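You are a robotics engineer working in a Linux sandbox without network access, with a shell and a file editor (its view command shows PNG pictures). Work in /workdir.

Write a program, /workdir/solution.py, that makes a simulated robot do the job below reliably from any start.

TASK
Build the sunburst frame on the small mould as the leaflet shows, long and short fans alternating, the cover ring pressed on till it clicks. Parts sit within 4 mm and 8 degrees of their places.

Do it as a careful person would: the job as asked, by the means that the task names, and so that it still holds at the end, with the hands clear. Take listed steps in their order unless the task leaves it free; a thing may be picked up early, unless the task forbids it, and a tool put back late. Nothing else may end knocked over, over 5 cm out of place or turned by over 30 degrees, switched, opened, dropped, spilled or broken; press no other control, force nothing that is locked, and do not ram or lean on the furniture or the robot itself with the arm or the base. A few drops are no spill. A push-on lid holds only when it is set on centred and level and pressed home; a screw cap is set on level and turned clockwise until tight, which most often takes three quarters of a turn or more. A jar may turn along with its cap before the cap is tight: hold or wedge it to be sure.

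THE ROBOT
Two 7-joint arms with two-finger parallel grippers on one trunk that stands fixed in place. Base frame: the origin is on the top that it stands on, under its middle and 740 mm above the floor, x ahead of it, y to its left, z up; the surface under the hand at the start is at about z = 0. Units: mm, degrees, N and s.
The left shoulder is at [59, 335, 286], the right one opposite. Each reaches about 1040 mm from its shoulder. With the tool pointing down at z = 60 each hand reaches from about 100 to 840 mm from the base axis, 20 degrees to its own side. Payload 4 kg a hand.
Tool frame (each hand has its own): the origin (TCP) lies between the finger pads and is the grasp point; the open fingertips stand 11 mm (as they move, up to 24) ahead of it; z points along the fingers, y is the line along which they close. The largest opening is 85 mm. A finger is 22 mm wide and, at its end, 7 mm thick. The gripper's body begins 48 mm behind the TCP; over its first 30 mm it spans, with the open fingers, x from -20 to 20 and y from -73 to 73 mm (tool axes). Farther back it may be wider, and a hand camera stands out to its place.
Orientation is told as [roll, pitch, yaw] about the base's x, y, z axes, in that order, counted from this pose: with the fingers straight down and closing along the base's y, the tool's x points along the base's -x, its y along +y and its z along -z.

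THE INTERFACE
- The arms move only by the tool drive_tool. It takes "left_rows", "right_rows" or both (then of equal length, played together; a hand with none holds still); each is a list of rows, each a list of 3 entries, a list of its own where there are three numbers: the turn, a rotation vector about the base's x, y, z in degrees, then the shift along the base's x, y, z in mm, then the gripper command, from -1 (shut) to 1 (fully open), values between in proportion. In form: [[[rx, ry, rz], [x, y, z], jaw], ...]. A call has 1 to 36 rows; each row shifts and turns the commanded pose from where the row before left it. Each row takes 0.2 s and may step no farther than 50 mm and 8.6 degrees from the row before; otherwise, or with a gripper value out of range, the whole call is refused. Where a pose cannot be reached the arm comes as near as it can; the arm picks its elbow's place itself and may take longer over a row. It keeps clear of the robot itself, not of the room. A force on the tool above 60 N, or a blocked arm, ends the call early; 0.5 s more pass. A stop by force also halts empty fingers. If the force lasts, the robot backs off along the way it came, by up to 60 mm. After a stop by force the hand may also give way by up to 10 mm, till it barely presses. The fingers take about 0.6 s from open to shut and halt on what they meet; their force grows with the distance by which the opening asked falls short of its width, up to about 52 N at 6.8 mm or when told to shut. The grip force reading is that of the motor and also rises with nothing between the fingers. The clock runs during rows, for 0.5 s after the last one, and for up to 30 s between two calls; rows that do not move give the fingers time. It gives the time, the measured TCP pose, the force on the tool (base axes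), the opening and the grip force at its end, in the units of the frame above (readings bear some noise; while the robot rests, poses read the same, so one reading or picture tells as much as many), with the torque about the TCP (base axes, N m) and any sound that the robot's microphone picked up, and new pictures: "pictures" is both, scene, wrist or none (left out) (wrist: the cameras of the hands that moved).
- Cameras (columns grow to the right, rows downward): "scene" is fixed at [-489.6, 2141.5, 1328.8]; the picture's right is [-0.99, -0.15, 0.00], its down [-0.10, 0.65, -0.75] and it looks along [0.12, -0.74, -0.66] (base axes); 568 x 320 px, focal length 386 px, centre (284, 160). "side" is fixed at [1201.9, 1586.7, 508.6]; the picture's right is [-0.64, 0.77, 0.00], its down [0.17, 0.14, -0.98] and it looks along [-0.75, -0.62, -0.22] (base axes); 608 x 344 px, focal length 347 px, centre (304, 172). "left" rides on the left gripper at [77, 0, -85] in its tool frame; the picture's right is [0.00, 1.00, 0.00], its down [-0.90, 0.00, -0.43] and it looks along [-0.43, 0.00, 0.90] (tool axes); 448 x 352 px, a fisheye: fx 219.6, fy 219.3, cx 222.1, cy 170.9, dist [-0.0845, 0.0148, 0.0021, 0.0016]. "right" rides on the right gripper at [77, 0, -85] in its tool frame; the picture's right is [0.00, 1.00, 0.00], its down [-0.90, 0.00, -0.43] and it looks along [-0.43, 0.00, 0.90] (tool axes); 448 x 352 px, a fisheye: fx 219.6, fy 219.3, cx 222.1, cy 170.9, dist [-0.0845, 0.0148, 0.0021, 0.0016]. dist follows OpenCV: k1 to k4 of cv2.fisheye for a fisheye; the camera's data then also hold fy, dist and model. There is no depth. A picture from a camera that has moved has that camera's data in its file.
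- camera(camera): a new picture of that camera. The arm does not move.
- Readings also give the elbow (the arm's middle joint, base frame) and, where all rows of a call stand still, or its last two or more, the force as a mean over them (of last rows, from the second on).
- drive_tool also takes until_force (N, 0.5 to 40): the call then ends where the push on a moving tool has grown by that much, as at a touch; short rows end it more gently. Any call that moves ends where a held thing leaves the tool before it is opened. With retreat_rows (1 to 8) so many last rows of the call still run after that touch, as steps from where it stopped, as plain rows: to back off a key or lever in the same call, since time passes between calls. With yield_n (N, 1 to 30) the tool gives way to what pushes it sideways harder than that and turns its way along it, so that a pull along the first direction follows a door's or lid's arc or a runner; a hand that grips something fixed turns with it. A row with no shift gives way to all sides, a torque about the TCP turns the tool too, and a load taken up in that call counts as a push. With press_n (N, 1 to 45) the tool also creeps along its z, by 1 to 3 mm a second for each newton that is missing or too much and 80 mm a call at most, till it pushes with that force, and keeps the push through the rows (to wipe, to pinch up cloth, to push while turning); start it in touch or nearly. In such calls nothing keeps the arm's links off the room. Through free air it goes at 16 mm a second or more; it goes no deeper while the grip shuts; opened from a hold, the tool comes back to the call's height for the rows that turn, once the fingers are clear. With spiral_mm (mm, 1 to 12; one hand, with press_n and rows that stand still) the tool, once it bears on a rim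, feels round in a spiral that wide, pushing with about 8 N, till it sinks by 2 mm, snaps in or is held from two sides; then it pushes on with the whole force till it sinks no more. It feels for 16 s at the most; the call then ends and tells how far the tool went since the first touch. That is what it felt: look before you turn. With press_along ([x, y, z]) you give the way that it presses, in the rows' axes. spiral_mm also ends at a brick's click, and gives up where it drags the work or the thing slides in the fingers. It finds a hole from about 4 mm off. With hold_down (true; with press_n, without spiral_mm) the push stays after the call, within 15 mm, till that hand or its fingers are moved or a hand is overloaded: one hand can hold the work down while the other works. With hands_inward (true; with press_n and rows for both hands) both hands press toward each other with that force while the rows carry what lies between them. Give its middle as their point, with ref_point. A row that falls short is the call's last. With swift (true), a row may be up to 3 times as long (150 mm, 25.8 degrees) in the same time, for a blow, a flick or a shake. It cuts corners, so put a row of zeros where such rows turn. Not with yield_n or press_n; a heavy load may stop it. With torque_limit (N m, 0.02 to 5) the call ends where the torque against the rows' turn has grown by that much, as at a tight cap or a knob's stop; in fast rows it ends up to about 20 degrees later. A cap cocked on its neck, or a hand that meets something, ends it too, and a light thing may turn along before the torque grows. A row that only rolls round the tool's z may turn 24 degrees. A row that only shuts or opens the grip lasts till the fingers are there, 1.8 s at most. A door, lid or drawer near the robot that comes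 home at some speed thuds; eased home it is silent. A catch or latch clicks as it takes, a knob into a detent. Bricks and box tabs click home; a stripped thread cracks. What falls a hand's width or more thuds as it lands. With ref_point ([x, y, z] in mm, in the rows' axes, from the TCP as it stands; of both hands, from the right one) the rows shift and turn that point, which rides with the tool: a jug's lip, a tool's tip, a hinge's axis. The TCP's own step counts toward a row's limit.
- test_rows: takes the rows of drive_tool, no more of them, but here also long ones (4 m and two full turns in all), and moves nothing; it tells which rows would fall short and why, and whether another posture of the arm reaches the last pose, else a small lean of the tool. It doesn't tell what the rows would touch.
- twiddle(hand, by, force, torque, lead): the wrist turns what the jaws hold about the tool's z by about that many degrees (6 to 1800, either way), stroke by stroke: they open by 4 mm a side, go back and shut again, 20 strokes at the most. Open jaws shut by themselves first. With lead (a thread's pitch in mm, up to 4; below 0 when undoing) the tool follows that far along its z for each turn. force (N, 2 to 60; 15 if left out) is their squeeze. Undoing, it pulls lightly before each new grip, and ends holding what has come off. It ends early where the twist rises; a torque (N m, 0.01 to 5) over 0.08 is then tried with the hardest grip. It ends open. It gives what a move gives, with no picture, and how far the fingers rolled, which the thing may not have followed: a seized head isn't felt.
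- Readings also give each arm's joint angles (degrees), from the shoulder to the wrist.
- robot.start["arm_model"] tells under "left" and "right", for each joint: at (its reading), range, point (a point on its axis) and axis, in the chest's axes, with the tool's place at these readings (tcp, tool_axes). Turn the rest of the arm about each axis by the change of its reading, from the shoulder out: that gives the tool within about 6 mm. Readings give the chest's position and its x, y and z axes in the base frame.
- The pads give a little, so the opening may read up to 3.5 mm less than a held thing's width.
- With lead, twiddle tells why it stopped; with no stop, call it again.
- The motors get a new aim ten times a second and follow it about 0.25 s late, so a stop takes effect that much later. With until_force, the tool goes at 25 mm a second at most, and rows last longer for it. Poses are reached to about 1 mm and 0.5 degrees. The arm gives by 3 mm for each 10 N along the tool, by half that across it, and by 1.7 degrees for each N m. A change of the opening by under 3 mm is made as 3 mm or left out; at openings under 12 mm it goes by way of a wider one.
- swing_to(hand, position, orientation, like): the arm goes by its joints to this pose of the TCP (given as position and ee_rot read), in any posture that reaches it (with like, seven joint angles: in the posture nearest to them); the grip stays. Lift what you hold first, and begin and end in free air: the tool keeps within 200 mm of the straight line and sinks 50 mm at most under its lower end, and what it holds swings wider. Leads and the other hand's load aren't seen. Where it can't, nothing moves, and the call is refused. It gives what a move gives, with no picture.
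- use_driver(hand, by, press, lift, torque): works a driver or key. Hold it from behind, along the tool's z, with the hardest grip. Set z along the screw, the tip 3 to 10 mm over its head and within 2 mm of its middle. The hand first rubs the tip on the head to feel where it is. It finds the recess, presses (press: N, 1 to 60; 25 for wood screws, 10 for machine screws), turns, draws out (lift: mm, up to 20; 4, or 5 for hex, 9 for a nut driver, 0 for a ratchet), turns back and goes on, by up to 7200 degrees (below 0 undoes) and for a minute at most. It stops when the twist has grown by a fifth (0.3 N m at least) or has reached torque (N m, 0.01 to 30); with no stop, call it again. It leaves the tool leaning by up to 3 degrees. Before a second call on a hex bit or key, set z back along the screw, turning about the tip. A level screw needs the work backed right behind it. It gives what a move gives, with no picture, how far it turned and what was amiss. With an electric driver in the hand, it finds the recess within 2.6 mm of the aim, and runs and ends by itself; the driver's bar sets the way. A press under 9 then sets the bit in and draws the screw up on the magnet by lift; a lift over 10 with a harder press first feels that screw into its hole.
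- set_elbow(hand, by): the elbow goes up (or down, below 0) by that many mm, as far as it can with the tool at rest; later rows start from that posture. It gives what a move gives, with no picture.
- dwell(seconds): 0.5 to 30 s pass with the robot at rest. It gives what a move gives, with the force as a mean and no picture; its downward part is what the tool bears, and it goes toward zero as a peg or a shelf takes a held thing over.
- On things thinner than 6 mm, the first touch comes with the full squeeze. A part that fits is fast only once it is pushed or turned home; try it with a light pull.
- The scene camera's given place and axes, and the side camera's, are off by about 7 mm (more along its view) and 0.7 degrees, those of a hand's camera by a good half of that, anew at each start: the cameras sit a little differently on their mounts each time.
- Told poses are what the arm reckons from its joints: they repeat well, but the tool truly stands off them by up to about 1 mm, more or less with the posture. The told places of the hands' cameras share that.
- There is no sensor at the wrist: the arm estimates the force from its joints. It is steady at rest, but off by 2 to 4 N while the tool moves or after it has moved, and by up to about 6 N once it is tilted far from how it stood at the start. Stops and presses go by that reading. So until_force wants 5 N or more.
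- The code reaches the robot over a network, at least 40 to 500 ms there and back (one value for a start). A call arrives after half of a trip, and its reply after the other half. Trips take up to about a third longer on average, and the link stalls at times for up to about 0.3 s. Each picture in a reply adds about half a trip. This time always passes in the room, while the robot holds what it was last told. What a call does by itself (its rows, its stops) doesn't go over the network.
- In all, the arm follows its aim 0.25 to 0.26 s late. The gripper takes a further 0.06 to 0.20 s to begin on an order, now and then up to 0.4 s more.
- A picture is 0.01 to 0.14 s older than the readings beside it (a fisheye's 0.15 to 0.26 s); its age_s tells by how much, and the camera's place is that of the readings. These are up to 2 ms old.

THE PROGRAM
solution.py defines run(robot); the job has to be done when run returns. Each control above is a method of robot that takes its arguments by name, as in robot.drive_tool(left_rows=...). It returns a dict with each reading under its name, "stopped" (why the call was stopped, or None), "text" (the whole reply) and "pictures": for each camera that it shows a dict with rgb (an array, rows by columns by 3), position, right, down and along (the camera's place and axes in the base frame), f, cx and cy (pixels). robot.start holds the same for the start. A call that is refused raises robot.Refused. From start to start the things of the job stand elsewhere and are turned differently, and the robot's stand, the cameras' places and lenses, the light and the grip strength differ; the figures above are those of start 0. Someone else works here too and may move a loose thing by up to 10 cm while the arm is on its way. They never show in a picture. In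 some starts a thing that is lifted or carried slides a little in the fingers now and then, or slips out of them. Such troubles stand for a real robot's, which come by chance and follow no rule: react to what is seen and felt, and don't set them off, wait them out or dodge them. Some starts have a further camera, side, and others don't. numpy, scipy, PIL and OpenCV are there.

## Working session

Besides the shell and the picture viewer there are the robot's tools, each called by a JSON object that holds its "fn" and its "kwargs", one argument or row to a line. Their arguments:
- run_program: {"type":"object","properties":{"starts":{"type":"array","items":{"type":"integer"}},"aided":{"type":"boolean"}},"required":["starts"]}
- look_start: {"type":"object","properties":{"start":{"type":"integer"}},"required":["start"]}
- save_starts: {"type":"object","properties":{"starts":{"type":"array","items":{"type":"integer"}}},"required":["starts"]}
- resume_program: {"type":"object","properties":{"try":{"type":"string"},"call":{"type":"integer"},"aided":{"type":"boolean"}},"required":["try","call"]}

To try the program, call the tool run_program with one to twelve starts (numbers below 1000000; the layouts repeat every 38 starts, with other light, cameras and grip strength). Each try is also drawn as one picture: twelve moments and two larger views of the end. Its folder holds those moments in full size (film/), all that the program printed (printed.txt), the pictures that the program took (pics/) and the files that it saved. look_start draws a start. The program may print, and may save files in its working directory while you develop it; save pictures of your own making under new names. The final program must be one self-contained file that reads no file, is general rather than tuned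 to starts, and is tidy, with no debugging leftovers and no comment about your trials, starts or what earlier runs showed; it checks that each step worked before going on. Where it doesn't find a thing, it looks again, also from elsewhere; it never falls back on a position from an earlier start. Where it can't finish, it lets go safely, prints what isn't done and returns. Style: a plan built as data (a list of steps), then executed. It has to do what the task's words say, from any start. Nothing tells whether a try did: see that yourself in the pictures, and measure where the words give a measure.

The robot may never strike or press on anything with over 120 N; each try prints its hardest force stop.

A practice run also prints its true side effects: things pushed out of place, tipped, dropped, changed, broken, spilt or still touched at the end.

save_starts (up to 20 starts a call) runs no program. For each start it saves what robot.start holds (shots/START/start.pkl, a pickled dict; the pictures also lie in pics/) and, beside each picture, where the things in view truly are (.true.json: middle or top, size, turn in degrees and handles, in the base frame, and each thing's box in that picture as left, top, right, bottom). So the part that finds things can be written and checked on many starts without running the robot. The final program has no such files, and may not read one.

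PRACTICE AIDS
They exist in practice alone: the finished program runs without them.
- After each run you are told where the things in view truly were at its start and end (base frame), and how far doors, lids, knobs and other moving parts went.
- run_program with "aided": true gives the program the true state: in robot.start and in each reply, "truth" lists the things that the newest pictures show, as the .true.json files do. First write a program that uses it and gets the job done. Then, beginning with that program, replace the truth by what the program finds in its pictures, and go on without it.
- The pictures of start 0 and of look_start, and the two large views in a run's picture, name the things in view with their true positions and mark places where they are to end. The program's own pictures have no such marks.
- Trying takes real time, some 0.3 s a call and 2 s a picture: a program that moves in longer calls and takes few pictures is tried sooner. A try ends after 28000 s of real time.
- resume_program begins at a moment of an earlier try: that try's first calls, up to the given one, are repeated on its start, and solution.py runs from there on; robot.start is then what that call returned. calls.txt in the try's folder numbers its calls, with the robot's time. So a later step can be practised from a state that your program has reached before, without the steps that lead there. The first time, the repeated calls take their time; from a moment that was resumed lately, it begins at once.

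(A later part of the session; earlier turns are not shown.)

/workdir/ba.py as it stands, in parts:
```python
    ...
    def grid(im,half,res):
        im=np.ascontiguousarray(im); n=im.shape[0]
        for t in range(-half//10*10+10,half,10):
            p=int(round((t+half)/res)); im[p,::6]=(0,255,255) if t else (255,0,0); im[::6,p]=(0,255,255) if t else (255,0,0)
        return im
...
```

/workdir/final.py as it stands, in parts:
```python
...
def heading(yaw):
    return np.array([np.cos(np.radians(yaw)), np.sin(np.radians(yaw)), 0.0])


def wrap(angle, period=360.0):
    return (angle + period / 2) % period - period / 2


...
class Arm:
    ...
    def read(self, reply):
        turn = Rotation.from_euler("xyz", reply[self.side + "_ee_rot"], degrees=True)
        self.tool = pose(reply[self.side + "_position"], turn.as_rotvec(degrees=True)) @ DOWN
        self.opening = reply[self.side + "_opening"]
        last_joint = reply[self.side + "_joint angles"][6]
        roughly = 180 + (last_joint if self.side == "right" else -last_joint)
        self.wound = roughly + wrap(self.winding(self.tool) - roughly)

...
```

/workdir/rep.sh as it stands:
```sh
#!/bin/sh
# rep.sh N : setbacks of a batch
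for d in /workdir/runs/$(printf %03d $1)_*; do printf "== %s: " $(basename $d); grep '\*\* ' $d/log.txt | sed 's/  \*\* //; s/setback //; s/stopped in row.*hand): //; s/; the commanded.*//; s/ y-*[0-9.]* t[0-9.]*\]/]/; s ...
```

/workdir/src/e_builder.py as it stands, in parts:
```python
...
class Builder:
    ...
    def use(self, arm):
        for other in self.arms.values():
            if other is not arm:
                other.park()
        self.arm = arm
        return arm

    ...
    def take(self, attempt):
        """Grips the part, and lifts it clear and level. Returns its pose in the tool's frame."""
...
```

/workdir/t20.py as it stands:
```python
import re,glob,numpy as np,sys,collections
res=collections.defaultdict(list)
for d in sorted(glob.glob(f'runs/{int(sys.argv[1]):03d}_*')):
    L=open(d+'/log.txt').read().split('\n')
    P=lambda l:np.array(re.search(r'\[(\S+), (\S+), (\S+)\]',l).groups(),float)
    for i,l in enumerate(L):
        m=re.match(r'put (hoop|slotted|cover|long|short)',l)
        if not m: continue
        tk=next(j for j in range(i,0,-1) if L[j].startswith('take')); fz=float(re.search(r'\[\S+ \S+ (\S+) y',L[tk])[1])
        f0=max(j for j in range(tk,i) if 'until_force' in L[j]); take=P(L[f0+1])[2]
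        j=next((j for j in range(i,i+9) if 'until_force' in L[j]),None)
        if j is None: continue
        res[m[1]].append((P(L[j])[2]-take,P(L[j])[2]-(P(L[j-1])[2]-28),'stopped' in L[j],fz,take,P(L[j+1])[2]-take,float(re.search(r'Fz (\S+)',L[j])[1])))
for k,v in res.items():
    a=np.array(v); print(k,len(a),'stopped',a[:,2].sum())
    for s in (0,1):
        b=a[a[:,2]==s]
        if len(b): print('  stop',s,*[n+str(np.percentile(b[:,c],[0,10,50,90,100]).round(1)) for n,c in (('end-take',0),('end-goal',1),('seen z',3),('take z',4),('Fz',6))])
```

{"fn": "run_program", "kwargs": {
  "starts": [152,153,154,155,156,157,158,159,160,161,162,163]
}}

```text
start 152: the program ran to its end; ended at 672 s after 397 calls; force stops 0; side effects: none; picture: runs/019_start152/film.png
truly, at the start (base frame, mm): outer hoop middle [428.0, -392.0, 15.0], turned 90.0 degrees; slotted ring middle [428.0, -392.0, 18.0], turned 90.0 degrees; long ray fan middle [627.0, 165.0, 22.0], turned 90.0 degrees; long ray fan middle [585.0, 165.0, 22.0], turned 90.0 degrees; long ray fan middle [543.0, 165.0, 22.0], turned 90.0 degrees; long ray fan middle [501.0, 165.0, 22.0], turned 90.0 degrees; long ray fan middle [459.0, 165.0, 22.0], turned 90.0 degrees; long ray fan middle [417.0, 165.0, 22.0], turned 90.0 degrees; long ray fan middle [375.0, 165.0, 22.0], turned 90.0 degrees; long ray fan middle [333.0, 165.0, 22.0], turned 90.0 degrees; short ray fan middle [627.0, 296.0, 22.0], turned 90.0 degrees; short ray fan middle [585.0, 296.0, 22.0], turned 90.0 degrees; short ray fan middle [543.0, 296.0, 22.0], turned 90.0 degrees; short ray fan middle [501.0, 295.0, 22.0], turned 90.0 degrees; short ray fan middle [459.0, 295.0, 22.0], turned 90.0 degrees; short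 ray fan middle [417.0, 295.0, 22.0], turned 90.0 degrees
truly, at the end (base frame, mm): outer hoop middle [456.0, -71.0, 60.0], turned 90.0 degrees; slotted ring middle [454.0, -70.0, 66.0], turned 91.0 degrees; long ray fan middle [380.0, 0.0, 68.0], turned 137.0 degrees; long ray fan middle [452.0, 32.0, 68.0], turned 90.0 degrees; long ray fan middle [352.0, -74.0, 68.0], turned -177.0 degrees; long ray fan middle [384.0, -145.0, 68.0], turned -132.0 degrees; long ray fan middle [458.0, -172.0, 68.0], turned -87.0 degrees; long ray fan middle [527.0, -139.0, 68.0], turned -43.0 degrees; long ray fan middle [554.0, -68.0, 68.0], turned 2.0 degrees; long ray fan middle [523.0, 3.0, 68.0], turned 47.0 degrees; short ray fan middle [487.0, 15.0, 68.0], turned 69.0 degrees; short ray fan middle [538.0, -33.0, 68.0], turned 23.0 degrees; short ray fan middle [538.0, -103.0, 68.0], turned -22.0 degrees; short ray fan middle [491.0, -154.0, 68.0], turned -65.0 degrees; short ray fan middle [368.0, -38.0, 68.0], turned 162.0 degrees; short ray fan middle [416.0, 13.0, 68.0], turned 116.0 degrees
The sunburst frame is built.

start 153: the program ran to its end; ended at 673 s after 397 calls; force stops 0; side effects: none; picture: runs/019_start153/film.png
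truly, at the start (base frame, mm): outer hoop middle [528.0, -342.0, 15.0], turned 90.0 degrees; slotted ring middle [528.0, -342.0, 18.0], turned 90.0 degrees; long ray fan middle [727.0, 215.0, 22.0], turned 90.0 degrees; long ray fan middle [685.0, 215.0, 22.0], turned 90.0 degrees; long ray fan middle [643.0, 215.0, 22.0], turned 90.0 degrees; long ray fan middle [601.0, 215.0, 22.0], turned 90.0 degrees; long ray fan middle [559.0, 215.0, 22.0], turned 90.0 degrees; long ray fan middle [517.0, 215.0, 22.0], turned 90.0 degrees; long ray fan middle [475.0, 215.0, 22.0], turned 90.0 degrees; long ray fan middle [433.0, 215.0, 22.0], turned 90.0 degrees; short ray fan middle [727.0, 346.0, 22.0], turned 90.0 degrees; short ray fan middle [685.0, 346.0, 22.0], turned 90.0 degrees; short ray fan middle [643.0, 346.0, 22.0], turned 90.0 degrees; short ray fan middle [601.0, 345.0, 22.0], turned 90.0 degrees; short ray fan middle [559.0, 345.0, 22.0], turned 90.0 degrees; short ray fan middle [517.0, 345.0, 22.0], turned 90.0 degrees
truly, at the end (base frame, mm): outer hoop middle [556.0, -20.0, 60.0], turned 90.0 degrees; slotted ring middle [556.0, -19.0, 66.0], turned 92.0 degrees; long ray fan middle [557.0, -120.0, 68.0], turned -91.0 degrees; long ray fan middle [485.0, -91.0, 68.0], turned -136.0 degrees; long ray fan middle [455.0, -21.0, 68.0], turned -179.0 degrees; long ray fan middle [484.0, 50.0, 68.0], turned 136.0 degrees; long ray fan middle [554.0, 80.0, 68.0], turned 91.0 degrees; long ray fan middle [627.0, -89.0, 68.0], turned -46.0 degrees; long ray fan middle [656.0, -18.0, 68.0], turned 0.0 degrees; long ray fan middle [625.0, 54.0, 68.0], turned 47.0 degrees; short ray fan middle [587.0, 66.0, 68.0], turned 71.0 degrees; short ray fan middle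 [638.0, 18.0, 68.0], turned 25.0 degrees; short ray fan middle [639.0, -51.0, 68.0], turned -20.0 degrees; short ray fan middle [592.0, -102.0, 68.0], turned -67.0 degrees; short ray fan middle [518.0, 65.0, 68.0], turned 114.0 degrees; short ray fan middle [522.0, -104.0, 68.0], turned -113.0 degrees
The sunburst frame is built.

start 154: the program ran to its end; ended at 760 s after 397 calls; force stops 0; side effects: none; picture: runs/019_start154/film.png
truly, at the start (base frame, mm): outer hoop middle [528.0, -342.0, 15.0], turned 90.0 degrees; slotted ring middle [528.0, -342.0, 18.0], turned 90.0 degrees; long ray fan middle [727.0, 216.0, 22.0], turned 90.0 degrees; long ray fan middle [685.0, 216.0, 22.0], turned 90.0 degrees; long ray fan middle [643.0, 216.0, 22.0], turned 90.0 degrees; long ray fan middle [601.0, 216.0, 22.0], turned 90.0 degrees; long ray fan middle [559.0, 216.0, 22.0], turned 90.0 degrees; long ray fan middle [517.0, 216.0, 22.0], turned 90.0 degrees; long ray fan middle [475.0, 216.0, 22.0], turned 90.0 degrees; long ray fan middle [433.0, 216.0, 22.0], turned 90.0 degrees; short ray fan middle [727.0, 346.0, 22.0], turned 90.0 degrees; short ray fan middle [685.0, 346.0, 22.0], turned 90.0 degrees; short ray fan middle [643.0, 346.0, 22.0], turned 90.0 degrees; short ray fan middle [601.0, 346.0, 22.0], turned 90.0 degrees; short ray fan middle [559.0, 346.0, 22.0], turned 90.0 degrees; short ray fan middle [517.0, 346.0, 22.0], turned 90.0 degrees
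truly, at the end (base frame, mm): outer hoop middle [556.0, -19.0, 60.0], turned 90.0 degrees; slotted ring middle [556.0, -19.0, 66.0], turned 92.0 degrees; long ray fan middle [455.0, -20.0, 68.0], turned 180.0 degrees; long ray fan middle [484.0, 50.0, 68.0], turned 135.0 degrees; long ray fan middle [554.0, 81.0, 68.0], turned 90.0 degrees; long ray fan middle [485.0, -92.0, 68.0], turned -136.0 degrees; long ray fan middle [557.0, -119.0, 68.0], turned -91.0 degrees; long ray fan middle [628.0, -88.0, 68.0], turned -45.0 degrees; long ray fan middle [656.0, -17.0, 68.0], turned 0.0 degrees; long ray fan middle [625.0, 54.0, 68.0], turned 46.0 degrees; short ray fan middle [587.0, 67.0, 68.0], turned 71.0 degrees; short ray fan middle [638.0, 19.0, 68.0], turned 26.0 degrees; short ray fan middle [641.0, -50.0, 68.0], turned -20.0 degrees; short ray fan middle [593.0, -101.0, 68.0], turned -66.0 degrees; short ray fan middle [519.0, 65.0, 68.0], turned 113.0 degrees; short ray fan middle [470.0, 15.0, 68.0], turned 157.0 degrees
The sunburst frame is built.

start 155: the program ran to its end; ended at 790 s after 416 calls; force stops 0; side effects: none; picture: runs/019_start155/film.png
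truly, at the start (base frame, mm): outer hoop middle [528.0, -292.0, 15.0], turned 90.0 degrees; slotted ring middle [528.0, -292.0, 18.0], turned 90.0 degrees; long ray fan middle [727.0, 266.0, 22.0], turned 90.0 degrees; long ray fan middle [685.0, 266.0, 22.0], turned 90.0 degrees; long ray fan middle [643.0, 266.0, 22.0], turned 90.0 degrees; long ray fan middle [601.0, 266.0, 22.0], turned 90.0 degrees; long ray fan middle [559.0, 266.0, 22.0], turned 90.0 degrees; long ray fan middle [517.0, 266.0, 22.0], turned 90.0 degrees; long ray fan middle [475.0, 266.0, 22.0], turned 90.0 degrees; long ray fan middle [433.0, 266.0, 22.0], turned 90.0 degrees; short ray fan middle [727.0, 396.0, 22.0], turned 90.0 degrees; short ray fan middle [685.0, 396.0, 22.0], turned 90.0 degrees; short ray fan middle [643.0, 396.0, 22.0], turned 90.0 degrees; short ray fan middle [601.0, 396.0, 22.0], turned 90.0 degrees; short ray fan middle [559.0, 396.0, 22.0], turned 90.0 degrees; short ray fan middle [517.0, 396.0, 22.0], turned 90.0 degrees
truly, at the end (base frame, mm): outer hoop middle [557.0, 29.0, 60.0], turned 90.0 degrees; slotted ring middle [555.0, 30.0, 66.0], turned 90.0 degrees; long ray fan middle [556.0, -72.0, 68.0], turned -89.0 degrees; long ray fan middle [484.0, -42.0, 68.0], turned -135.0 degrees; long ray fan middle [455.0, 31.0, 68.0], turned 178.0 degrees; long ray fan middle [483.0, 102.0, 68.0], turned 135.0 degrees; long ray fan middle [555.0, 131.0, 68.0], turned 90.0 degrees; long ray fan middle [628.0, -40.0, 68.0], turned -43.0 degrees; long ray fan middle [657.0, 32.0, 68.0], turned 2.0 degrees; long ray fan middle [626.0, 103.0, 68.0], turned 47.0 degrees; short ray fan middle [590.0, 115.0, 68.0], turned 67.0 degrees; short ray fan middle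 [639.0, 66.0, 68.0], turned 24.0 degrees; short ray fan middle [641.0, -4.0, 68.0], turned -21.0 degrees; short ray fan middle [472.0, -5.0, 68.0], turned -157.0 degrees; short ray fan middle [470.0, 64.0, 68.0], turned 158.0 degrees; short ray fan middle [519.0, 114.0, 68.0], turned 113.0 degrees
The sunburst frame is built.

start 156: the program ran to its end; ended at 856 s after 438 calls; force stops 0; side effects: none; picture: runs/019_start156/film.png
truly, at the start (base frame, mm): outer hoop middle [528.0, -342.0, 15.0], turned 90.0 degrees; slotted ring middle [528.0, -342.0, 18.0], turned 90.0 degrees; long ray fan middle [727.0, 215.0, 22.0], turned 90.0 degrees; long ray fan middle [685.0, 215.0, 22.0], turned 90.0 degrees; long ray fan middle [643.0, 215.0, 22.0], turned 90.0 degrees; long ray fan middle [601.0, 215.0, 22.0], turned 90.0 degrees; long ray fan middle [559.0, 215.0, 22.0], turned 90.0 degrees; long ray fan middle [517.0, 215.0, 22.0], turned 90.0 degrees; long ray fan middle [475.0, 215.0, 22.0], turned 90.0 degrees; long ray fan middle [433.0, 215.0, 22.0], turned 90.0 degrees; short ray fan middle [727.0, 345.0, 22.0], turned 90.0 degrees; short ray fan middle [685.0, 345.0, 22.0], turned 90.0 degrees; short ray fan middle [643.0, 345.0, 22.0], turned 90.0 degrees; short ray fan middle [601.0, 345.0, 22.0], turned 90.0 degrees; short ray fan middle [559.0, 345.0, 22.0], turned 90.0 degrees; short ray fan middle [517.0, 345.0, 22.0], turned 90.0 degrees
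truly, at the end (base frame, mm): outer hoop middle [556.0, -19.0, 60.0], turned 90.0 degrees; slotted ring middle [555.0, -19.0, 66.0], turned 90.0 degrees; long ray fan middle [483.0, -91.0, 68.0], turned -136.0 degrees; long ray fan middle [455.0, -19.0, 68.0], turned 179.0 degrees; long ray fan middle [485.0, 52.0, 68.0], turned 134.0 degrees; long ray fan middle [556.0, 81.0, 68.0], turned 89.0 degrees; long ray fan middle [556.0, -119.0, 68.0], turned -90.0 degrees; long ray fan middle [628.0, -90.0, 68.0], turned -44.0 degrees; long ray fan middle [657.0, -19.0, 68.0], turned 0.0 degrees; long ray fan middle [628.0, 53.0, 68.0], turned 44.0 degrees; short ray fan middle [521.0, 65.0, 68.0], turned 111.0 degrees; short ray fan middle [471.0, -54.0, 68.0], turned -158.0 degrees; short ray fan middle [472.0, 15.0, 68.0], turned 157.0 degrees; short ray fan middle [521.0, -103.0, 68.0], turned -112.0 degrees; short ray fan middle [641.0, -53.0, 68.0], turned -21.0 degrees; short ray fan middle [591.0, -104.0, 68.0], turned -66.0 degrees
The sunburst frame is built.

start 157: the program ran to its end; ended at 761 s after 397 calls; force stops 0; side effects: none; picture: runs/019_start157/film.png
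truly, at the start (base frame, mm): outer hoop middle [528.0, -342.0, 15.0], turned 90.0 degrees; slotted ring middle [528.0, -342.0, 18.0], turned 90.0 degrees; long ray fan middle [727.0, 215.0, 22.0], turned 90.0 degrees; long ray fan middle [685.0, 215.0, 22.0], turned 90.0 degrees; long ray fan middle [643.0, 215.0, 22.0], turned 90.0 degrees; long ray fan middle [601.0, 215.0, 22.0], turned 90.0 degrees; long ray fan middle [559.0, 215.0, 22.0], turned 90.0 degrees; long ray fan middle [517.0, 215.0, 22.0], turned 90.0 degrees; long ray fan middle [475.0, 215.0, 22.0], turned 90.0 degrees; long ray fan middle [433.0, 215.0, 22.0], turned 90.0 degrees; short ray fan middle [727.0, 346.0, 22.0], turned 90.0 degrees; short ray fan middle [685.0, 346.0, 22.0], turned 90.0 degrees; short ray fan middle [643.0, 346.0, 22.0], turned 90.0 degrees; short ray fan middle [601.0, 345.0, 22.0], turned 90.0 degrees; short ray fan middle [559.0, 345.0, 22.0], turned 90.0 degrees; short ray fan middle [517.0, 345.0, 22.0], turned 90.0 degrees
truly, at the end (base frame, mm): outer hoop middle [556.0, -20.0, 60.0], turned 90.0 degrees; slotted ring middle [555.0, -19.0, 66.0], turned 90.0 degrees; long ray fan middle [556.0, -121.0, 68.0], turned -89.0 degrees; long ray fan middle [484.0, -91.0, 68.0], turned -134.0 degrees; long ray fan middle [454.0, -20.0, 68.0], turned -179.0 degrees; long ray fan middle [484.0, 51.0, 68.0], turned 135.0 degrees; long ray fan middle [555.0, 81.0, 68.0], turned 89.0 degrees; long ray fan middle [626.0, -90.0, 68.0], turned -45.0 degrees; long ray fan middle [655.0, -20.0, 68.0], turned -2.0 degrees; long ray fan middle [626.0, 52.0, 68.0], turned 44.0 degrees; short ray fan middle [472.0, -54.0, 68.0], turned -156.0 degrees; short ray fan middle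 [471.0, 15.0, 68.0], turned 159.0 degrees; short ray fan middle [519.0, 64.0, 68.0], turned 113.0 degrees; short ray fan middle [521.0, -102.0, 68.0], turned -112.0 degrees; short ray fan middle [589.0, 66.0, 68.0], turned 68.0 degrees; short ray fan middle [638.0, -54.0, 68.0], turned -24.0 degrees
The sunburst frame is built.

start 158: the program ran to its end; ended at 676 s after 396 calls; force stops 0; side effects: none; picture: runs/019_start158/film.png
truly, at the start (base frame, mm): outer hoop middle [528.0, -342.0, 15.0], turned 90.0 degrees; slotted ring middle [528.0, -342.0, 18.0], turned 90.0 degrees; long ray fan middle [727.0, 216.0, 22.0], turned 90.0 degrees; long ray fan middle [685.0, 216.0, 22.0], turned 90.0 degrees; long ray fan middle [643.0, 216.0, 22.0], turned 90.0 degrees; long ray fan middle [601.0, 216.0, 22.0], turned 90.0 degrees; long ray fan middle [559.0, 216.0, 22.0], turned 90.0 degrees; long ray fan middle [517.0, 216.0, 22.0], turned 90.0 degrees; long ray fan middle [475.0, 216.0, 22.0], turned 90.0 degrees; long ray fan middle [433.0, 216.0, 22.0], turned 90.0 degrees; short ray fan middle [727.0, 346.0, 22.0], turned 90.0 degrees; short ray fan middle [685.0, 346.0, 22.0], turned 90.0 degrees; short ray fan middle [643.0, 346.0, 22.0], turned 90.0 degrees; short ray fan middle [601.0, 346.0, 22.0], turned 90.0 degrees; short ray fan middle [559.0, 346.0, 22.0], turned 90.0 degrees; short ray fan middle [517.0, 346.0, 22.0], turned 90.0 degrees
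truly, at the end (base frame, mm): outer hoop middle [557.0, -20.0, 60.0], turned 90.0 degrees; slotted ring middle [555.0, -19.0, 66.0], turned 87.0 degrees; long ray fan middle [481.0, -89.0, 68.0], turned -135.0 degrees; long ray fan middle [454.0, -17.0, 68.0], turned -180.0 degrees; long ray fan middle [485.0, 54.0, 68.0], turned 135.0 degrees; long ray fan middle [557.0, 81.0, 68.0], turned 90.0 degrees; long ray fan middle [551.0, -119.0, 68.0], turned -91.0 degrees; long ray fan middle [622.0, -92.0, 68.0], turned -46.0 degrees; long ray fan middle [654.0, -22.0, 68.0], turned 0.0 degrees; long ray fan middle [627.0, 49.0, 68.0], turned 45.0 degrees; short ray fan middle [522.0, 66.0, 68.0], turned 113.0 degrees; short ray fan middle [593.0, 64.0, 68.0], turned 65.0 degrees; short ray fan middle [470.0, 18.0, 68.0], turned 158.0 degrees; short ray fan middle [585.0, -104.0, 68.0], turned -70.0 degrees; short ray fan middle [469.0, -51.0, 68.0], turned -158.0 degrees; short ray fan middle [636.0, -58.0, 68.0], turned -26.0 degrees
The sunburst frame is built.

start 159: the program ran to its end; ended at 812 s after 417 calls; force stops 0; side effects: none; picture: runs/019_start159/film.png
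truly, at the start (base frame, mm): outer hoop middle [528.0, -342.0, 15.0], turned 90.0 degrees; slotted ring middle [528.0, -342.0, 18.0], turned 90.0 degrees; long ray fan middle [727.0, 215.0, 22.0], turned 90.0 degrees; long ray fan middle [685.0, 215.0, 22.0], turned 90.0 degrees; long ray fan middle [643.0, 215.0, 22.0], turned 90.0 degrees; long ray fan middle [601.0, 215.0, 22.0], turned 90.0 degrees; long ray fan middle [559.0, 215.0, 22.0], turned 90.0 degrees; long ray fan middle [517.0, 215.0, 22.0], turned 90.0 degrees; long ray fan middle [475.0, 215.0, 22.0], turned 90.0 degrees; long ray fan middle [433.0, 215.0, 22.0], turned 90.0 degrees; short ray fan middle [727.0, 346.0, 22.0], turned 90.0 degrees; short ray fan middle [685.0, 346.0, 22.0], turned 90.0 degrees; short ray fan middle [643.0, 346.0, 22.0], turned 90.0 degrees; short ray fan middle [601.0, 345.0, 22.0], turned 90.0 degrees; short ray fan middle [559.0, 345.0, 22.0], turned 90.0 degrees; short ray fan middle [517.0, 345.0, 22.0], turned 90.0 degrees
truly, at the end (base frame, mm): outer hoop middle [556.0, -20.0, 60.0], turned 90.0 degrees; slotted ring middle [555.0, -20.0, 66.0], turned 90.0 degrees; long ray fan middle [454.0, -21.0, 68.0], turned -179.0 degrees; long ray fan middle [482.0, 51.0, 68.0], turned 137.0 degrees; long ray fan middle [555.0, 80.0, 68.0], turned 91.0 degrees; long ray fan middle [483.0, -93.0, 68.0], turned -135.0 degrees; long ray fan middle [555.0, -121.0, 68.0], turned -90.0 degrees; long ray fan middle [626.0, -91.0, 68.0], turned -45.0 degrees; long ray fan middle [655.0, -20.0, 68.0], turned 1.0 degrees; long ray fan middle [626.0, 51.0, 68.0], turned 46.0 degrees; short ray fan middle [470.0, 14.0, 68.0], turned 159.0 degrees; short ray fan middle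 [519.0, 64.0, 68.0], turned 115.0 degrees; short ray fan middle [469.0, -56.0, 68.0], turned -158.0 degrees; short ray fan middle [639.0, 13.0, 68.0], turned 22.0 degrees; short ray fan middle [519.0, -106.0, 68.0], turned -113.0 degrees; short ray fan middle [589.0, -105.0, 68.0], turned -69.0 degrees
The sunburst frame is built.

start 160: the program ran to its end; ended at 715 s after 397 calls; force stops 0; side effects: none; picture: runs/019_start160/film.png
truly, at the start (base frame, mm): outer hoop middle [528.0, -342.0, 15.0], turned 90.0 degrees; slotted ring middle [528.0, -342.0, 18.0], turned 90.0 degrees; long ray fan middle [727.0, 216.0, 22.0], turned 90.0 degrees; long ray fan middle [685.0, 216.0, 22.0], turned 90.0 degrees; long ray fan middle [643.0, 216.0, 22.0], turned 90.0 degrees; long ray fan middle [601.0, 216.0, 22.0], turned 90.0 degrees; long ray fan middle [559.0, 216.0, 22.0], turned 90.0 degrees; long ray fan middle [517.0, 216.0, 22.0], turned 90.0 degrees; long ray fan middle [475.0, 216.0, 22.0], turned 90.0 degrees; long ray fan middle [433.0, 216.0, 22.0], turned 90.0 degrees; short ray fan middle [727.0, 346.0, 22.0], turned 90.0 degrees; short ray fan middle [685.0, 346.0, 22.0], turned 90.0 degrees; short ray fan middle [643.0, 346.0, 22.0], turned 90.0 degrees; short ray fan middle [601.0, 346.0, 22.0], turned 90.0 degrees; short ray fan middle [559.0, 346.0, 22.0], turned 90.0 degrees; short ray fan middle [517.0, 346.0, 22.0], turned 90.0 degrees
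truly, at the end (base frame, mm): outer hoop middle [556.0, -21.0, 60.0], turned 90.0 degrees; slotted ring middle [555.0, -21.0, 66.0], turned 88.0 degrees; long ray fan middle [483.0, -90.0, 68.0], turned -135.0 degrees; long ray fan middle [455.0, -19.0, 68.0], turned -180.0 degrees; long ray fan middle [486.0, 51.0, 68.0], turned 135.0 degrees; long ray fan middle [557.0, 81.0, 68.0], turned 90.0 degrees; long ray fan middle [551.0, -122.0, 68.0], turned -92.0 degrees; long ray fan middle [625.0, -95.0, 68.0], turned -46.0 degrees; long ray fan middle [657.0, -23.0, 68.0], turned 1.0 degrees; long ray fan middle [628.0, 48.0, 68.0], turned 44.0 degrees; short ray fan middle [524.0, 64.0, 68.0], turned 111.0 degrees; short ray fan middle [594.0, 62.0, 68.0], turned 65.0 degrees; short ray fan middle [472.0, 17.0, 68.0], turned 155.0 degrees; short ray fan middle [519.0, -103.0, 68.0], turned -113.0 degrees; short ray fan middle [472.0, -53.0, 68.0], turned -158.0 degrees; short ray fan middle [588.0, -107.0, 68.0], turned -67.0 degrees
The sunburst frame is built.

start 161: the program ran to its end; ended at 759 s after 408 calls; force stops 0; side effects: none; picture: runs/019_start161/film.png
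truly, at the start (base frame, mm): outer hoop middle [528.0, -342.0, 15.0], turned 90.0 degrees; slotted ring middle [528.0, -342.0, 18.0], turned 90.0 degrees; long ray fan middle [727.0, 215.0, 22.0], turned 90.0 degrees; long ray fan middle [685.0, 215.0, 22.0], turned 90.0 degrees; long ray fan middle [643.0, 215.0, 22.0], turned 90.0 degrees; long ray fan middle [601.0, 215.0, 22.0], turned 90.0 degrees; long ray fan middle [559.0, 215.0, 22.0], turned 90.0 degrees; long ray fan middle [517.0, 215.0, 22.0], turned 90.0 degrees; long ray fan middle [475.0, 215.0, 22.0], turned 90.0 degrees; long ray fan middle [433.0, 215.0, 22.0], turned 90.0 degrees; short ray fan middle [727.0, 346.0, 22.0], turned 90.0 degrees; short ray fan middle [685.0, 346.0, 22.0], turned 90.0 degrees; short ray fan middle [643.0, 346.0, 22.0], turned 90.0 degrees; short ray fan middle [601.0, 345.0, 22.0], turned 90.0 degrees; short ray fan middle [559.0, 345.0, 22.0], turned 90.0 degrees; short ray fan middle [517.0, 345.0, 22.0], turned 90.0 degrees
truly, at the end (base frame, mm): outer hoop middle [557.0, -20.0, 60.0], turned 90.0 degrees; slotted ring middle [555.0, -19.0, 66.0], turned 88.0 degrees; long ray fan middle [484.0, -89.0, 68.0], turned -134.0 degrees; long ray fan middle [454.0, -17.0, 68.0], turned 179.0 degrees; long ray fan middle [483.0, 56.0, 68.0], turned 135.0 degrees; long ray fan middle [557.0, 82.0, 68.0], turned 89.0 degrees; long ray fan middle [555.0, -120.0, 68.0], turned -89.0 degrees; long ray fan middle [628.0, -92.0, 68.0], turned -44.0 degrees; long ray fan middle [657.0, -21.0, 68.0], turned -1.0 degrees; long ray fan middle [629.0, 52.0, 68.0], turned 44.0 degrees; short ray fan middle [523.0, 65.0, 68.0], turned 112.0 degrees; short ray fan middle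 [594.0, 65.0, 68.0], turned 64.0 degrees; short ray fan middle [472.0, 17.0, 68.0], turned 157.0 degrees; short ray fan middle [520.0, -101.0, 68.0], turned -112.0 degrees; short ray fan middle [472.0, -52.0, 68.0], turned -157.0 degrees; short ray fan middle [590.0, -104.0, 68.0], turned -67.0 degrees
The sunburst frame is built.

start 162: the program ran to its end; ended at 714 s after 419 calls; force stops 0; side effects: none; picture: runs/019_start162/film.png
truly, at the start (base frame, mm): outer hoop middle [478.0, -342.0, 15.0], turned 90.0 degrees; slotted ring middle [478.0, -342.0, 18.0], turned 90.0 degrees; long ray fan middle [677.0, 215.0, 22.0], turned 90.0 degrees; long ray fan middle [635.0, 215.0, 22.0], turned 90.0 degrees; long ray fan middle [593.0, 215.0, 22.0], turned 90.0 degrees; long ray fan middle [551.0, 215.0, 22.0], turned 90.0 degrees; long ray fan middle [509.0, 215.0, 22.0], turned 90.0 degrees; long ray fan middle [467.0, 215.0, 22.0], turned 90.0 degrees; long ray fan middle [425.0, 215.0, 22.0], turned 90.0 degrees; long ray fan middle [383.0, 215.0, 22.0], turned 90.0 degrees; short ray fan middle [677.0, 345.0, 22.0], turned 90.0 degrees; short ray fan middle [635.0, 345.0, 22.0], turned 90.0 degrees; short ray fan middle [593.0, 345.0, 22.0], turned 90.0 degrees; short ray fan middle [551.0, 345.0, 22.0], turned 90.0 degrees; short ray fan middle [509.0, 345.0, 22.0], turned 90.0 degrees; short ray fan middle [467.0, 345.0, 22.0], turned 90.0 degrees
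truly, at the end (base frame, mm): outer hoop middle [506.0, -20.0, 60.0], turned 90.0 degrees; slotted ring middle [504.0, -19.0, 66.0], turned 89.0 degrees; long ray fan middle [430.0, -87.0, 68.0], turned -139.0 degrees; long ray fan middle [404.0, -15.0, 68.0], turned 177.0 degrees; long ray fan middle [436.0, 55.0, 68.0], turned 131.0 degrees; long ray fan middle [508.0, 82.0, 68.0], turned 86.0 degrees; long ray fan middle [501.0, -118.0, 68.0], turned -92.0 degrees; long ray fan middle [572.0, -91.0, 68.0], turned -47.0 degrees; long ray fan middle [604.0, -22.0, 68.0], turned -2.0 degrees; long ray fan middle [578.0, 49.0, 68.0], turned 42.0 degrees; short ray fan middle [420.0, -50.0, 68.0], turned -161.0 degrees; short ray fan middle [422.0, 19.0, 68.0], turned 154.0 degrees; short ray fan middle [473.0, 66.0, 68.0], turned 109.0 degrees; short ray fan middle [467.0, -100.0, 68.0], turned -116.0 degrees; short ray fan middle [586.0, -56.0, 68.0], turned -26.0 degrees; short ray fan middle [535.0, -103.0, 68.0], turned -71.0 degrees
The sunburst frame is built.

start 163: the program ran to its end; ended at 683 s after 400 calls; force stops 0; side effects: none; picture: runs/019_start163/film.png
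truly, at the start (base frame, mm): outer hoop middle [528.0, -342.0, 15.0], turned 90.0 degrees; slotted ring middle [528.0, -342.0, 18.0], turned 90.0 degrees; long ray fan middle [727.0, 216.0, 22.0], turned 90.0 degrees; long ray fan middle [685.0, 216.0, 22.0], turned 90.0 degrees; long ray fan middle [643.0, 216.0, 22.0], turned 90.0 degrees; long ray fan middle [601.0, 216.0, 22.0], turned 90.0 degrees; long ray fan middle [559.0, 216.0, 22.0], turned 90.0 degrees; long ray fan middle [517.0, 216.0, 22.0], turned 90.0 degrees; long ray fan middle [475.0, 216.0, 22.0], turned 90.0 degrees; long ray fan middle [433.0, 216.0, 22.0], turned 90.0 degrees; short ray fan middle [727.0, 346.0, 22.0], turned 90.0 degrees; short ray fan middle [685.0, 346.0, 22.0], turned 90.0 degrees; short ray fan middle [643.0, 346.0, 22.0], turned 90.0 degrees; short ray fan middle [601.0, 346.0, 22.0], turned 90.0 degrees; short ray fan middle [559.0, 346.0, 22.0], turned 90.0 degrees; short ray fan middle [517.0, 346.0, 22.0], turned 90.0 degrees
truly, at the end (base frame, mm): outer hoop middle [556.0, -20.0, 60.0], turned 90.0 degrees; slotted ring middle [554.0, -19.0, 66.0], turned 91.0 degrees; long ray fan middle [482.0, -90.0, 68.0], turned -137.0 degrees; long ray fan middle [454.0, -19.0, 68.0], turned 178.0 degrees; long ray fan middle [483.0, 53.0, 68.0], turned 133.0 degrees; long ray fan middle [554.0, 82.0, 68.0], turned 89.0 degrees; long ray fan middle [553.0, -119.0, 68.0], turned -92.0 degrees; long ray fan middle [624.0, -90.0, 68.0], turned -47.0 degrees; long ray fan middle [654.0, -20.0, 68.0], turned -2.0 degrees; long ray fan middle [625.0, 51.0, 68.0], turned 43.0 degrees; short ray fan middle [519.0, 66.0, 68.0], turned 111.0 degrees; short ray fan middle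 [469.0, 16.0, 68.0], turned 156.0 degrees; short ray fan middle [519.0, -103.0, 68.0], turned -115.0 degrees; short ray fan middle [470.0, -54.0, 68.0], turned -159.0 degrees; short ray fan middle [588.0, -102.0, 68.0], turned -69.0 degrees; short ray fan middle [639.0, 16.0, 68.0], turned 21.0 degrees
The sunburst frame is built.
```

```bash
cd /workdir && ./rep.sh 19 | grep -v '^$'; cat > t30.py <<'E'
import re,glob,numpy as np,sys
for d in sorted(glob.glob(f'runs/{int(sys.argv[1]):03d}_*')):
    L=open(d+'/log.txt').read().split('\n'); out=[];last=None;stage=''
    mo=[re.search(r'\] \[(\S+) (\S+) \S+ y',l) for l in L if l.startswith('mount')]; c=np.array(mo[-1].groups(),float)
    for l in L:
        if l.startswith(('check','inspect','put')): stage=l
        m=re.match(r'   measure track slotted ring \[(\S+) (\S+) \S+ y(\S+).*sup (\S+)',l)
        if m and float(m[4])>.6:
            if stage.startswith('check') : out.append('%.1f'%((float(m[3])+11.25)%22.5-11.25)); stage=''
            last=m
    mould=[re.search(r' y(\S+)',l)[1] for l in L if 'measure track mould' in l]
    print(d[14:],mould[:1],*out,'xy',(np.array(last.groups()[:2],float)-c).round(1))
E
python3 t30.py 19
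```

```text
== 019_start152: 
== 019_start153: 
== 019_start154: 
== 019_start155: held thing left tool;
== 019_start156: fingers did not get around short;
== 019_start157: 
== 019_start158: 
== 019_start159: 
== 019_start160: 
== 019_start161: slotted ring was not where it had been seen;
== 019_start162: 
== 019_start163: 
152 ['90.2'] 0.0 1.7 1.9 2.2 2.3 2.3 1.8 1.9 2.1 2.3 2.4 2.2 2.2 1.0 1.4 1.4 1.8 xy [-1.5 -0.4]
153 ['89.9'] -0.1 0.1 0.1 0.5 0.3 0.2 0.0 0.7 1.2 0.9 1.0 1.0 1.0 1.1 1.0 1.7 1.7 xy [-0.2  0.8]
154 ['90.0'] 0.0 0.0 0.0 -0.1 0.0 0.1 0.5 0.5 0.8 0.8 0.9 0.9 1.2 1.7 1.9 1.9 1.9 xy [0.2 0.3]
155 ['90.0'] 0.2 0.2 0.1 0.0 0.3 0.5 0.5 0.7 0.7 0.8 0.8 0.8 0.7 0.7 0.7 0.6 0.2 xy [ 0.4 -0.3]
156 ['90.2'] -0.1 -0.5 -1.3 -1.5 -1.5 0.0 0.3 0.1 -0.3 -0.8 -0.7 -0.7 -0.4 -0.1 0.8 1.0 0.9 xy [0.6 0.4]
157 ['90.2'] 0.0 0.0 0.0 0.1 0.1 0.3 0.1 0.0 0.5 0.3 0.4 0.3 0.1 -0.3 -0.4 0.3 0.2 xy [-1.1  1.3]
158 ['90.0'] -0.4 -0.3 -0.4 -0.7 -1.0 -1.7 -1.6 -1.7 -1.4 -1.4 -1.2 -1.4 -2.2 -2.5 -2.8 -2.6 -2.8 xy [-0.7  0.2]
159 ['90.1'] 0.0 0.1 0.3 0.4 0.4 0.3 0.4 0.2 0.5 0.5 0.7 0.4 0.4 -0.3 -0.8 -0.7 -0.3 xy [-0.4 -0.6]
160 ['90.1'] -0.6 -0.7 -0.7 -0.2 0.7 0.5 -0.1 -1.0 -1.7 -2.1 -2.0 -1.8 -1.7 -1.6 -2.0 -2.3 -2.3 xy [ 0.  -2.1]
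161 ['90.0'] -0.2 -0.8 -0.8 -0.9 -0.8 -0.3 -0.2 -0.3 -0.2 -0.6 -0.8 -0.8 -0.8 -0.8 -0.9 -1.1 -1.6 xy [0.4 1. ]
162 ['90.0'] -0.3 -0.1 -0.1 -0.3 -0.2 -1.4 -1.5 -1.4 -1.0 -1.4 -1.7 -3.1 -3.4 -3.4 -3.4 -2.5 -1.4 xy [-0.9  1. ]
163 ['89.6'] -0.5 -0.7 -0.7 -1.0 -1.0 -1.4 -1.4 -1.6 -0.7 -0.8 -0.7 -1.3 -1.3 -1.0 -1.2 -0.1 0.3 xy [-1.2 -0.1]
```

```bash
cd /workdir && python3 t20.py 19; cat > t31.py <<'E'
exec(open('off.py').read())
rows=[]
for d in sorted(glob.glob(f'runs/{int(sys.argv[1]):03d}_*')):
    L=open(d+'/log.txt').read().split('\n')
    P=lambda l:np.array(re.findall(r'\[(\S+), (\S+), (\S+)\]',l)[:2],float)
    T=lambda l:np.array(re.search(r'\[(\S+) (\S+) \S+ y(\S+)',l).groups(),float)
    for i,l in enumerate(L):
        m=re.match(r'put (long|short) fan (\d+) \[(\S+) (\S+) (\S+) y(\S+)',l)
        if not m: continue
        j=next(k for k in range(i,i+40) if L[k].startswith(('check','find','comb')))
        if not L[j].startswith('check'): continue
        blk=L[i:j]; calls=[x for x in blk if re.match(r'  #\d+ t',x)]
        t0=T(next(x for x in blk if 'track' in x)); t1=T(next(x for x in L[j:] if 'track' in x))
        sits=next(x for x in L[j:] if 'measure sits' in x); dd=np.array(re.search(r' d \[(.*?)\] \[(.*?)\]',sits)[1].split()+re.search(r' d \[(.*?)\] \[(.*?)\]',sits)[2].split(),float)
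        yaw=t0[2]+int(m[2])*22.5; n=heading(yaw+90)[:2]; u=heading(yaw)[:2]
        tk=next(k for k in range(i,0,-1) if L[k].startswith('take')); f0=max(k for k in range(tk,i) if 'until_force' in L[k]); take=P(L[f0+1])[0]
        lat=[(P(c)[0][:2]-t0[:2])@n for c in calls[-4:]]; z=[P(c)[0][2]-take[2] for c in calls[-3:-1]]
        dy=[wrap(P(c)[1][2]-yaw) for c in calls[-3:-1]]
        rad=(P(calls[-3])[0][:2]-t0[:2])@u-float(m[3])
        rows.append([t1[2]-t0[2],(t1[:2]-t0[:2])@n,(t1[:2]-t0[:2])@u,*lat,*z,*dy,rad,float(m[4]),wrap(float(m[6])-180),dd[0],dd[1],dd[5],int(m[2]),int(d.split('start')[1])])
a=np.array(rows); names='dyaw dn du lat0 lat1 lat2 lat3 z1 z2 yaw1 yaw2 rad heldy heldyaw sx sy syaw slot'.split()
for k,nm in enumerate(names): print(nm,'mean %.2f sd %.2f corr %.2f corr|.| %.2f'%(a[:,k].mean(),a[:,k].std(),np.corrcoef(a[:,0],a[:,k])[0,1],np.corrcoef(abs(a[:,0]),a[:,k])[0,1]))
np.set_printoptions(suppress=True,linewidth=200,precision=1)
print(a[np.argsort(-abs(a[:,0]))[:14]])
for s in range(16): b=a[a[:,-2]==s]; print(s,b[:,[0,1,2,3,4,5,7,8,11,14,15,16]].mean(0),'%.2f'%b[:,0].std())
E
python3 t31.py 19
```

```text
hoop 12 stopped 11.0
  stop 0 end-take[45.6 45.6 45.6 45.6 45.6] end-goal[-0.9 -0.9 -0.9 -0.9 -0.9] seen z[9.6 9.6 9.6 9.6 9.6] take z[35.1 35.1 35.1 35.1 35.1] Fz[5.3 5.3 5.3 5.3 5.3]
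  stop 1 end-take[45.4 45.5 46.3 46.7 47.1] end-goal[0.6 0.7 3.4 4.3 5.1] seen z[ 9.6  9.8  9.9 10.3 10.5] take z[34.2 34.5 35.2 35.7 35.8] Fz[0.  1.1 1.9 3.1 3.3]
slotted 12 stopped 12.0
  stop 1 end-take[47.6 47.9 48.  48.2 48.3] end-goal[-0.1  0.   0.7  1.1  1.1] seen z[8.8 8.8 9.1 9.6 9.8] take z[38.6 38.8 39.5 40.  40.2] Fz[-0.2 -0.2  0.6  2.7  3.9]
long 96 stopped 2.0
  stop 0 end-take[45.8 46.  46.4 46.8 47.7] end-goal[-0.4  0.   0.5  0.9  2.6] seen z[19.5 20.  20.6 21.6 22.6] take z[33.7 34.8 35.7 36.9 38.3] Fz[-1.9 -1.1  0.5  2.4  3.5]
  stop 1 end-take[46.8 47.9 52.2 56.4 57.5] end-goal[ 1.2  2.2  6.2 10.2 11.2] seen z[20.8 20.8 20.8 20.8 20.8] take z[35.5 35.5 35.6 35.8 35.8] Fz[1.7 1.8 2.2 2.7 2.8]
short 96 stopped 1.0
  stop 0 end-take[45.6 46.  46.3 47.  48. ] end-goal[-0.4 -0.1  0.6  1.3  2.2] seen z[18.8 20.4 20.9 21.4 21.6] take z[33.7 35.2 35.9 36.7 37.2] Fz[-1.1 -0.5  0.8  2.1  7.9]
  stop 1 end-take[52. 52. 52. 52. 52.] end-goal[6.5 6.5 6.5 6.5 6.5] seen z[20.6 20.6 20.6 20.6 20.6] take z[35.6 35.6 35.6 35.6 35.6] Fz[1.4 1.4 1.4 1.4 1.4]
cover 12 stopped 11.0
  stop 0 end-take[61. 61. 61. 61. 61.] end-goal[0.6 0.6 0.6 0.6 0.6] seen z[8.8 8.8 8.8 8.8 8.8] take z[37.4 37.4 37.4 37.4 37.4] Fz[4.2 4.2 4.2 4.2 4.2]
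  stop 1 end-take[60.6 60.7 61.1 61.3 61.7] end-goal[-0.1  0.2  0.5  1.2  1.8] seen z[ 8.7  8.9  9.3  9.6 10. ] take z[37.4 37.6 38.  38.9 39.6] Fz[0.1 0.3 0.9 1.9 2.3]
dyaw mean -0.04 sd 0.41 corr 1.00 corr|.| -0.16
dn mean -0.06 sd 0.34 corr -0.00 corr|.| 0.15
du mean 0.08 sd 0.29 corr -0.16 corr|.| -0.07
lat0 mean -0.02 sd 0.53 corr 0.36 corr|.| 0.06
lat1 mean -0.01 sd 0.51 corr 0.42 corr|.| 0.02
lat2 mean -0.01 sd 0.50 corr 0.42 corr|.| 0.01
lat3 mean -0.02 sd 0.52 corr 0.37 corr|.| 0.00
z1 mean 46.44 sd 0.55 corr 0.09 corr|.| -0.12
z2 mean 46.44 sd 0.56 corr 0.04 corr|.| -0.08
yaw1 mean 0.06 sd 0.24 corr -0.03 corr|.| 0.02
yaw2 mean 0.04 sd 0.24 corr -0.08 corr|.| 0.03
rad mean 45.31 sd 0.41 corr 0.07 corr|.| -0.04
heldy mean 0.05 sd 0.39 corr -0.31 corr|.| 0.04
heldyaw mean 0.00 sd 0.17 corr -0.09 corr|.| 0.06
sx mean -0.60 sd 0.86 corr 0.02 corr|.| -0.10
sy mean -0.05 sd 0.52 corr -0.32 corr|.| 0.09
syaw mean 0.09 sd 0.88 corr -0.52 corr|.| 0.10
slot mean 7.50 sd 4.61 corr 0.19 corr|.| 0.08
[[ -1.8   1.    0.4  -0.4   0.    0.    0.5  46.1  46.2   0.2   0.2  45.4  -0.4   0.   -1.4   0.    3.6   5.  162. ]
 [  1.5  -0.3  -0.3   1.1   1.3   1.3   1.1  46.7  46.6   0.7   0.7  44.6   0.    0.4  -1.9  -0.6  -1.1   8.  156. ]
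 [ -1.3  -0.6   0.2  -0.7  -0.8  -0.7  -1.1  46.   45.9   0.2   0.2  45.4   0.7   0.2  -0.3   1.    1.9   9.  152. ]
 [  1.3  -0.1  -0.6   0.2   0.6  -0.1   0.4  46.3  46.2  -0.1  -0.1  46.1  -0.2  -0.1   0.2  -1.   -1.5   0.  152. ]
 [ -1.2   0.2  -0.5  -0.1  -0.8  -0.6  -0.5  45.9  46.9  -0.1   0.4  44.8   0.6   0.1  -2.5   0.4   1.    8.  162. ]
 [ -1.2   0.3  -0.2  -0.4  -0.6  -0.6  -0.5  45.6  45.7   0.1   0.1  44.6   0.5   0.1  -0.5  -0.2   2.3   5.  163. ]
 [ -1.1  -0.2   0.3  -0.2  -0.5  -0.3  -0.2  46.9  46.8   0.    0.   45.    0.4   0.   -0.9   1.    1.5   0.  161. ]
 [  1.1   0.3  -0.6   0.6   0.3   0.4   0.4  46.2  45.9  -0.5  -0.5  45.3  -0.6  -0.3  -0.2  -0.9  -1.8  15.  162. ]
 [  0.9   0.3   0.3   1.3   1.6   1.4   0.8  46.7  46.7   0.6   0.1  45.2  -0.6   0.4  -0.1  -0.6  -1.    6.  160. ]
 [  0.9  -0.3   0.2  -0.1  -0.3  -0.3   0.1  46.8  46.7  -0.2  -0.3  46.3   0.2  -0.2  -0.2  -0.7  -1.2  13.  163. ]
 [ -0.9   0.1   0.2   0.1  -0.   -0.   -0.5  46.2  46.3   0.2   0.2  44.8   0.    0.3  -0.5   1.1  -0.3   7.  158. ]
 [  0.9   0.2  -0.3   1.2   1.    1.    0.5  46.2  46.7  -0.1  -0.1  45.1  -0.7  -0.1  -0.3  -0.1  -1.2  11.  156. ]
 [ -0.8   0.3   0.2   0.1   0.   -0.8  -0.4  45.9  46.    0.1   0.1  45.7   0.4   0.   -1.1  -0.7   2.    1.  162. ]
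 [ -0.8  -0.4   0.1   0.1   0.2   0.2   0.1  46.3  46.1   0.1   0.1  44.8   0.2   0.   -2.4   0.2   1.    2.  156. ]]
0 [-0.1 -0.2 -0.1 -0.4 -0.3 -0.3 46.4 46.5 45.5 -0.3  0.1  0.3] 0.52
1 [-0.2 -0.   0.1  0.2 -0.2 -0.1 46.3 46.3 45.4 -0.5 -0.2  0.7] 0.28
2 [-0.1  0.1  0.2  0.   0.1  0.1 46.4 46.4 45.  -0.9  0.   0.2] 0.30
3 [-0.  -0.   0.1 -0.   0.   0.  46.7 46.6 45.4 -0.4  0.4 -0.8] 0.17
4 [-0.1 -0.1  0.3  0.1  0.1 -0.  46.5 46.4 45.1 -0.6 -0.1 -0. ] 0.28
5 [-0.3  0.1  0.1 -0.1 -0.  -0.  46.3 46.2 45.1 -0.8 -0.5  1.3] 0.58
6 [ 0.1 -0.1  0.  -0.1  0.1  0.1 46.4 46.4 45.3 -0.4 -0.3 -0.5] 0.28
7 [-0.1 -0.1  0.1  0.2  0.2  0.2 46.3 46.2 45.2 -1.2 -0.3  0.7] 0.31
8 [-0.1  0.  -0.1  0.2  0.1  0.1 46.6 46.7 45.3 -1.1 -0.  -0.1] 0.67
9 [-0.1 -0.1  0.1  0.1 -0.   0.  46.5 46.4 45.4 -0.6  0.2  0.2] 0.47
10 [-0.1 -0.3  0.2 -0.2 -0.2 -0.1 46.3 46.2 45.4 -0.9  0.1  0.1] 0.31
11 [ 0.1 -0.2  0.1 -0.1 -0.1 -0.2 46.4 46.4 45.6 -0.8 -0.1 -0.2] 0.29
12 [-0.   0.2  0.2  0.   0.1  0.1 46.4 46.4 45.4 -0.3  0.1 -0.1] 0.31
13 [ 0.2 -0.2 -0.  -0.2 -0.2 -0.2 46.9 46.9 45.4 -0.4 -0.2 -0.2] 0.43
14 [ 0.1  0.1  0.1  0.1  0.2  0.2 46.3 46.4 45.3 -0.5  0.2  0.2] 0.38
15 [ 0.  -0.1 -0.1 -0.2 -0.1 -0.  46.4 46.5 45.4 -0.1 -0.  -0.2] 0.45
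```

```bash
cd /workdir && cat >> t31.py <<'E'
off=a[:,15]-np.radians(a[:,16])*np.where(a[:,-2]%2,45.5-9,55.6-9)
print('slot offset',np.percentile(off,[0,2,10,50,90,98,100]))
push=a[:,1]+np.radians(a[:,0])*55
print('push',np.percentile(push,[0,2,10,50,90,98,100]))
A=np.c_[a[:,4],a[:,12],np.ones(len(a))]
for nm,y in (('dyaw',a[:,0]),('push',push),('off',off)): print(nm,np.linalg.lstsq(A,y,rcond=None)[0].round(2).tolist(),(y-A@np.linalg.lstsq(A,y,rcond=None)[0]).std())
for st in sorted(set(a[:,-1])):
    m=a[:,-1]==st; print(int(st),'lat %.2f heldy %.2f push %.2f sd %.2f off %.2f'%(a[m,4].mean(),a[m,12].mean(),push[m].mean(),push[m].std(),off[m].mean()))
import matplotlib; matplotlib.use('Agg'); import matplotlib.pyplot as p
f,x=p.subplots(2,3,figsize=(15,9)); x=x.ravel()
for ax,(u,v,t) in zip(x,((a[:,4],push,'push v lat'),(off,push,'push v off'),(a[:,7],push,'push v z'),(a[:,4],off,'off v lat'),(a[:,11],a[:,2],'du v rad'),(a[:,5]-a[:,4],push,'push v dlat'))): ax.scatter(u,v,c=a[:,-2]%2,s=12); ax.set_title(t); ax.grid()
f.tight_layout(); f.savefig('v/a.png',dpi=75)
E
python3 t31.py 19 | tail -18
```

```text
15 [ 0.  -0.1 -0.1 -0.2 -0.1 -0.  46.4 46.5 45.4 -0.1 -0.  -0.2] 0.45
slot offset [-2.3 -2.  -1.6 -0.   0.7  1.9  2.2]
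push [-1.9 -1.1 -0.8 -0.1  0.5  1.1  1.3]
dyaw [0.29, -0.12, -0.03] 0.3749597017371906
push [0.56, -0.1, -0.09] 0.42414204932523986
off [0.11, -0.0, -0.11] 0.8445996429571444
152 lat -0.06 heldy 0.06 push -0.06 sd 0.64 off 0.09
153 lat 0.05 heldy -0.06 push 0.00 sd 0.46 off -0.30
154 lat 0.23 heldy 0.07 push 0.11 sd 0.45 off -0.12
155 lat -0.06 heldy 0.09 push -0.15 sd 0.33 off -0.35
156 lat 0.21 heldy 0.06 push -0.02 sd 0.70 off 0.05
157 lat -0.09 heldy 0.13 push -0.17 sd 0.46 off -0.20
158 lat -0.23 heldy 0.09 push -0.26 sd 0.46 off -0.10
159 lat -0.08 heldy -0.04 push -0.08 sd 0.43 off 0.34
160 lat 0.19 heldy 0.00 push -0.01 sd 0.59 off -0.03
161 lat -0.05 heldy 0.14 push -0.20 sd 0.46 off -0.19
162 lat 0.06 heldy -0.17 push -0.02 sd 0.59 off -0.34
163 lat -0.26 heldy 0.21 push -0.29 sd 0.45 off -0.15Traceback (most recent call last):
  File "/workdir/t31.py", line 34, in <module>
    import matplotlib; matplotlib.use('Agg'); import matplotlib.pyplot as p
    ^^^^^^^^^^^^^^^^^
ModuleNotFoundError: No module named 'matplotlib'
```

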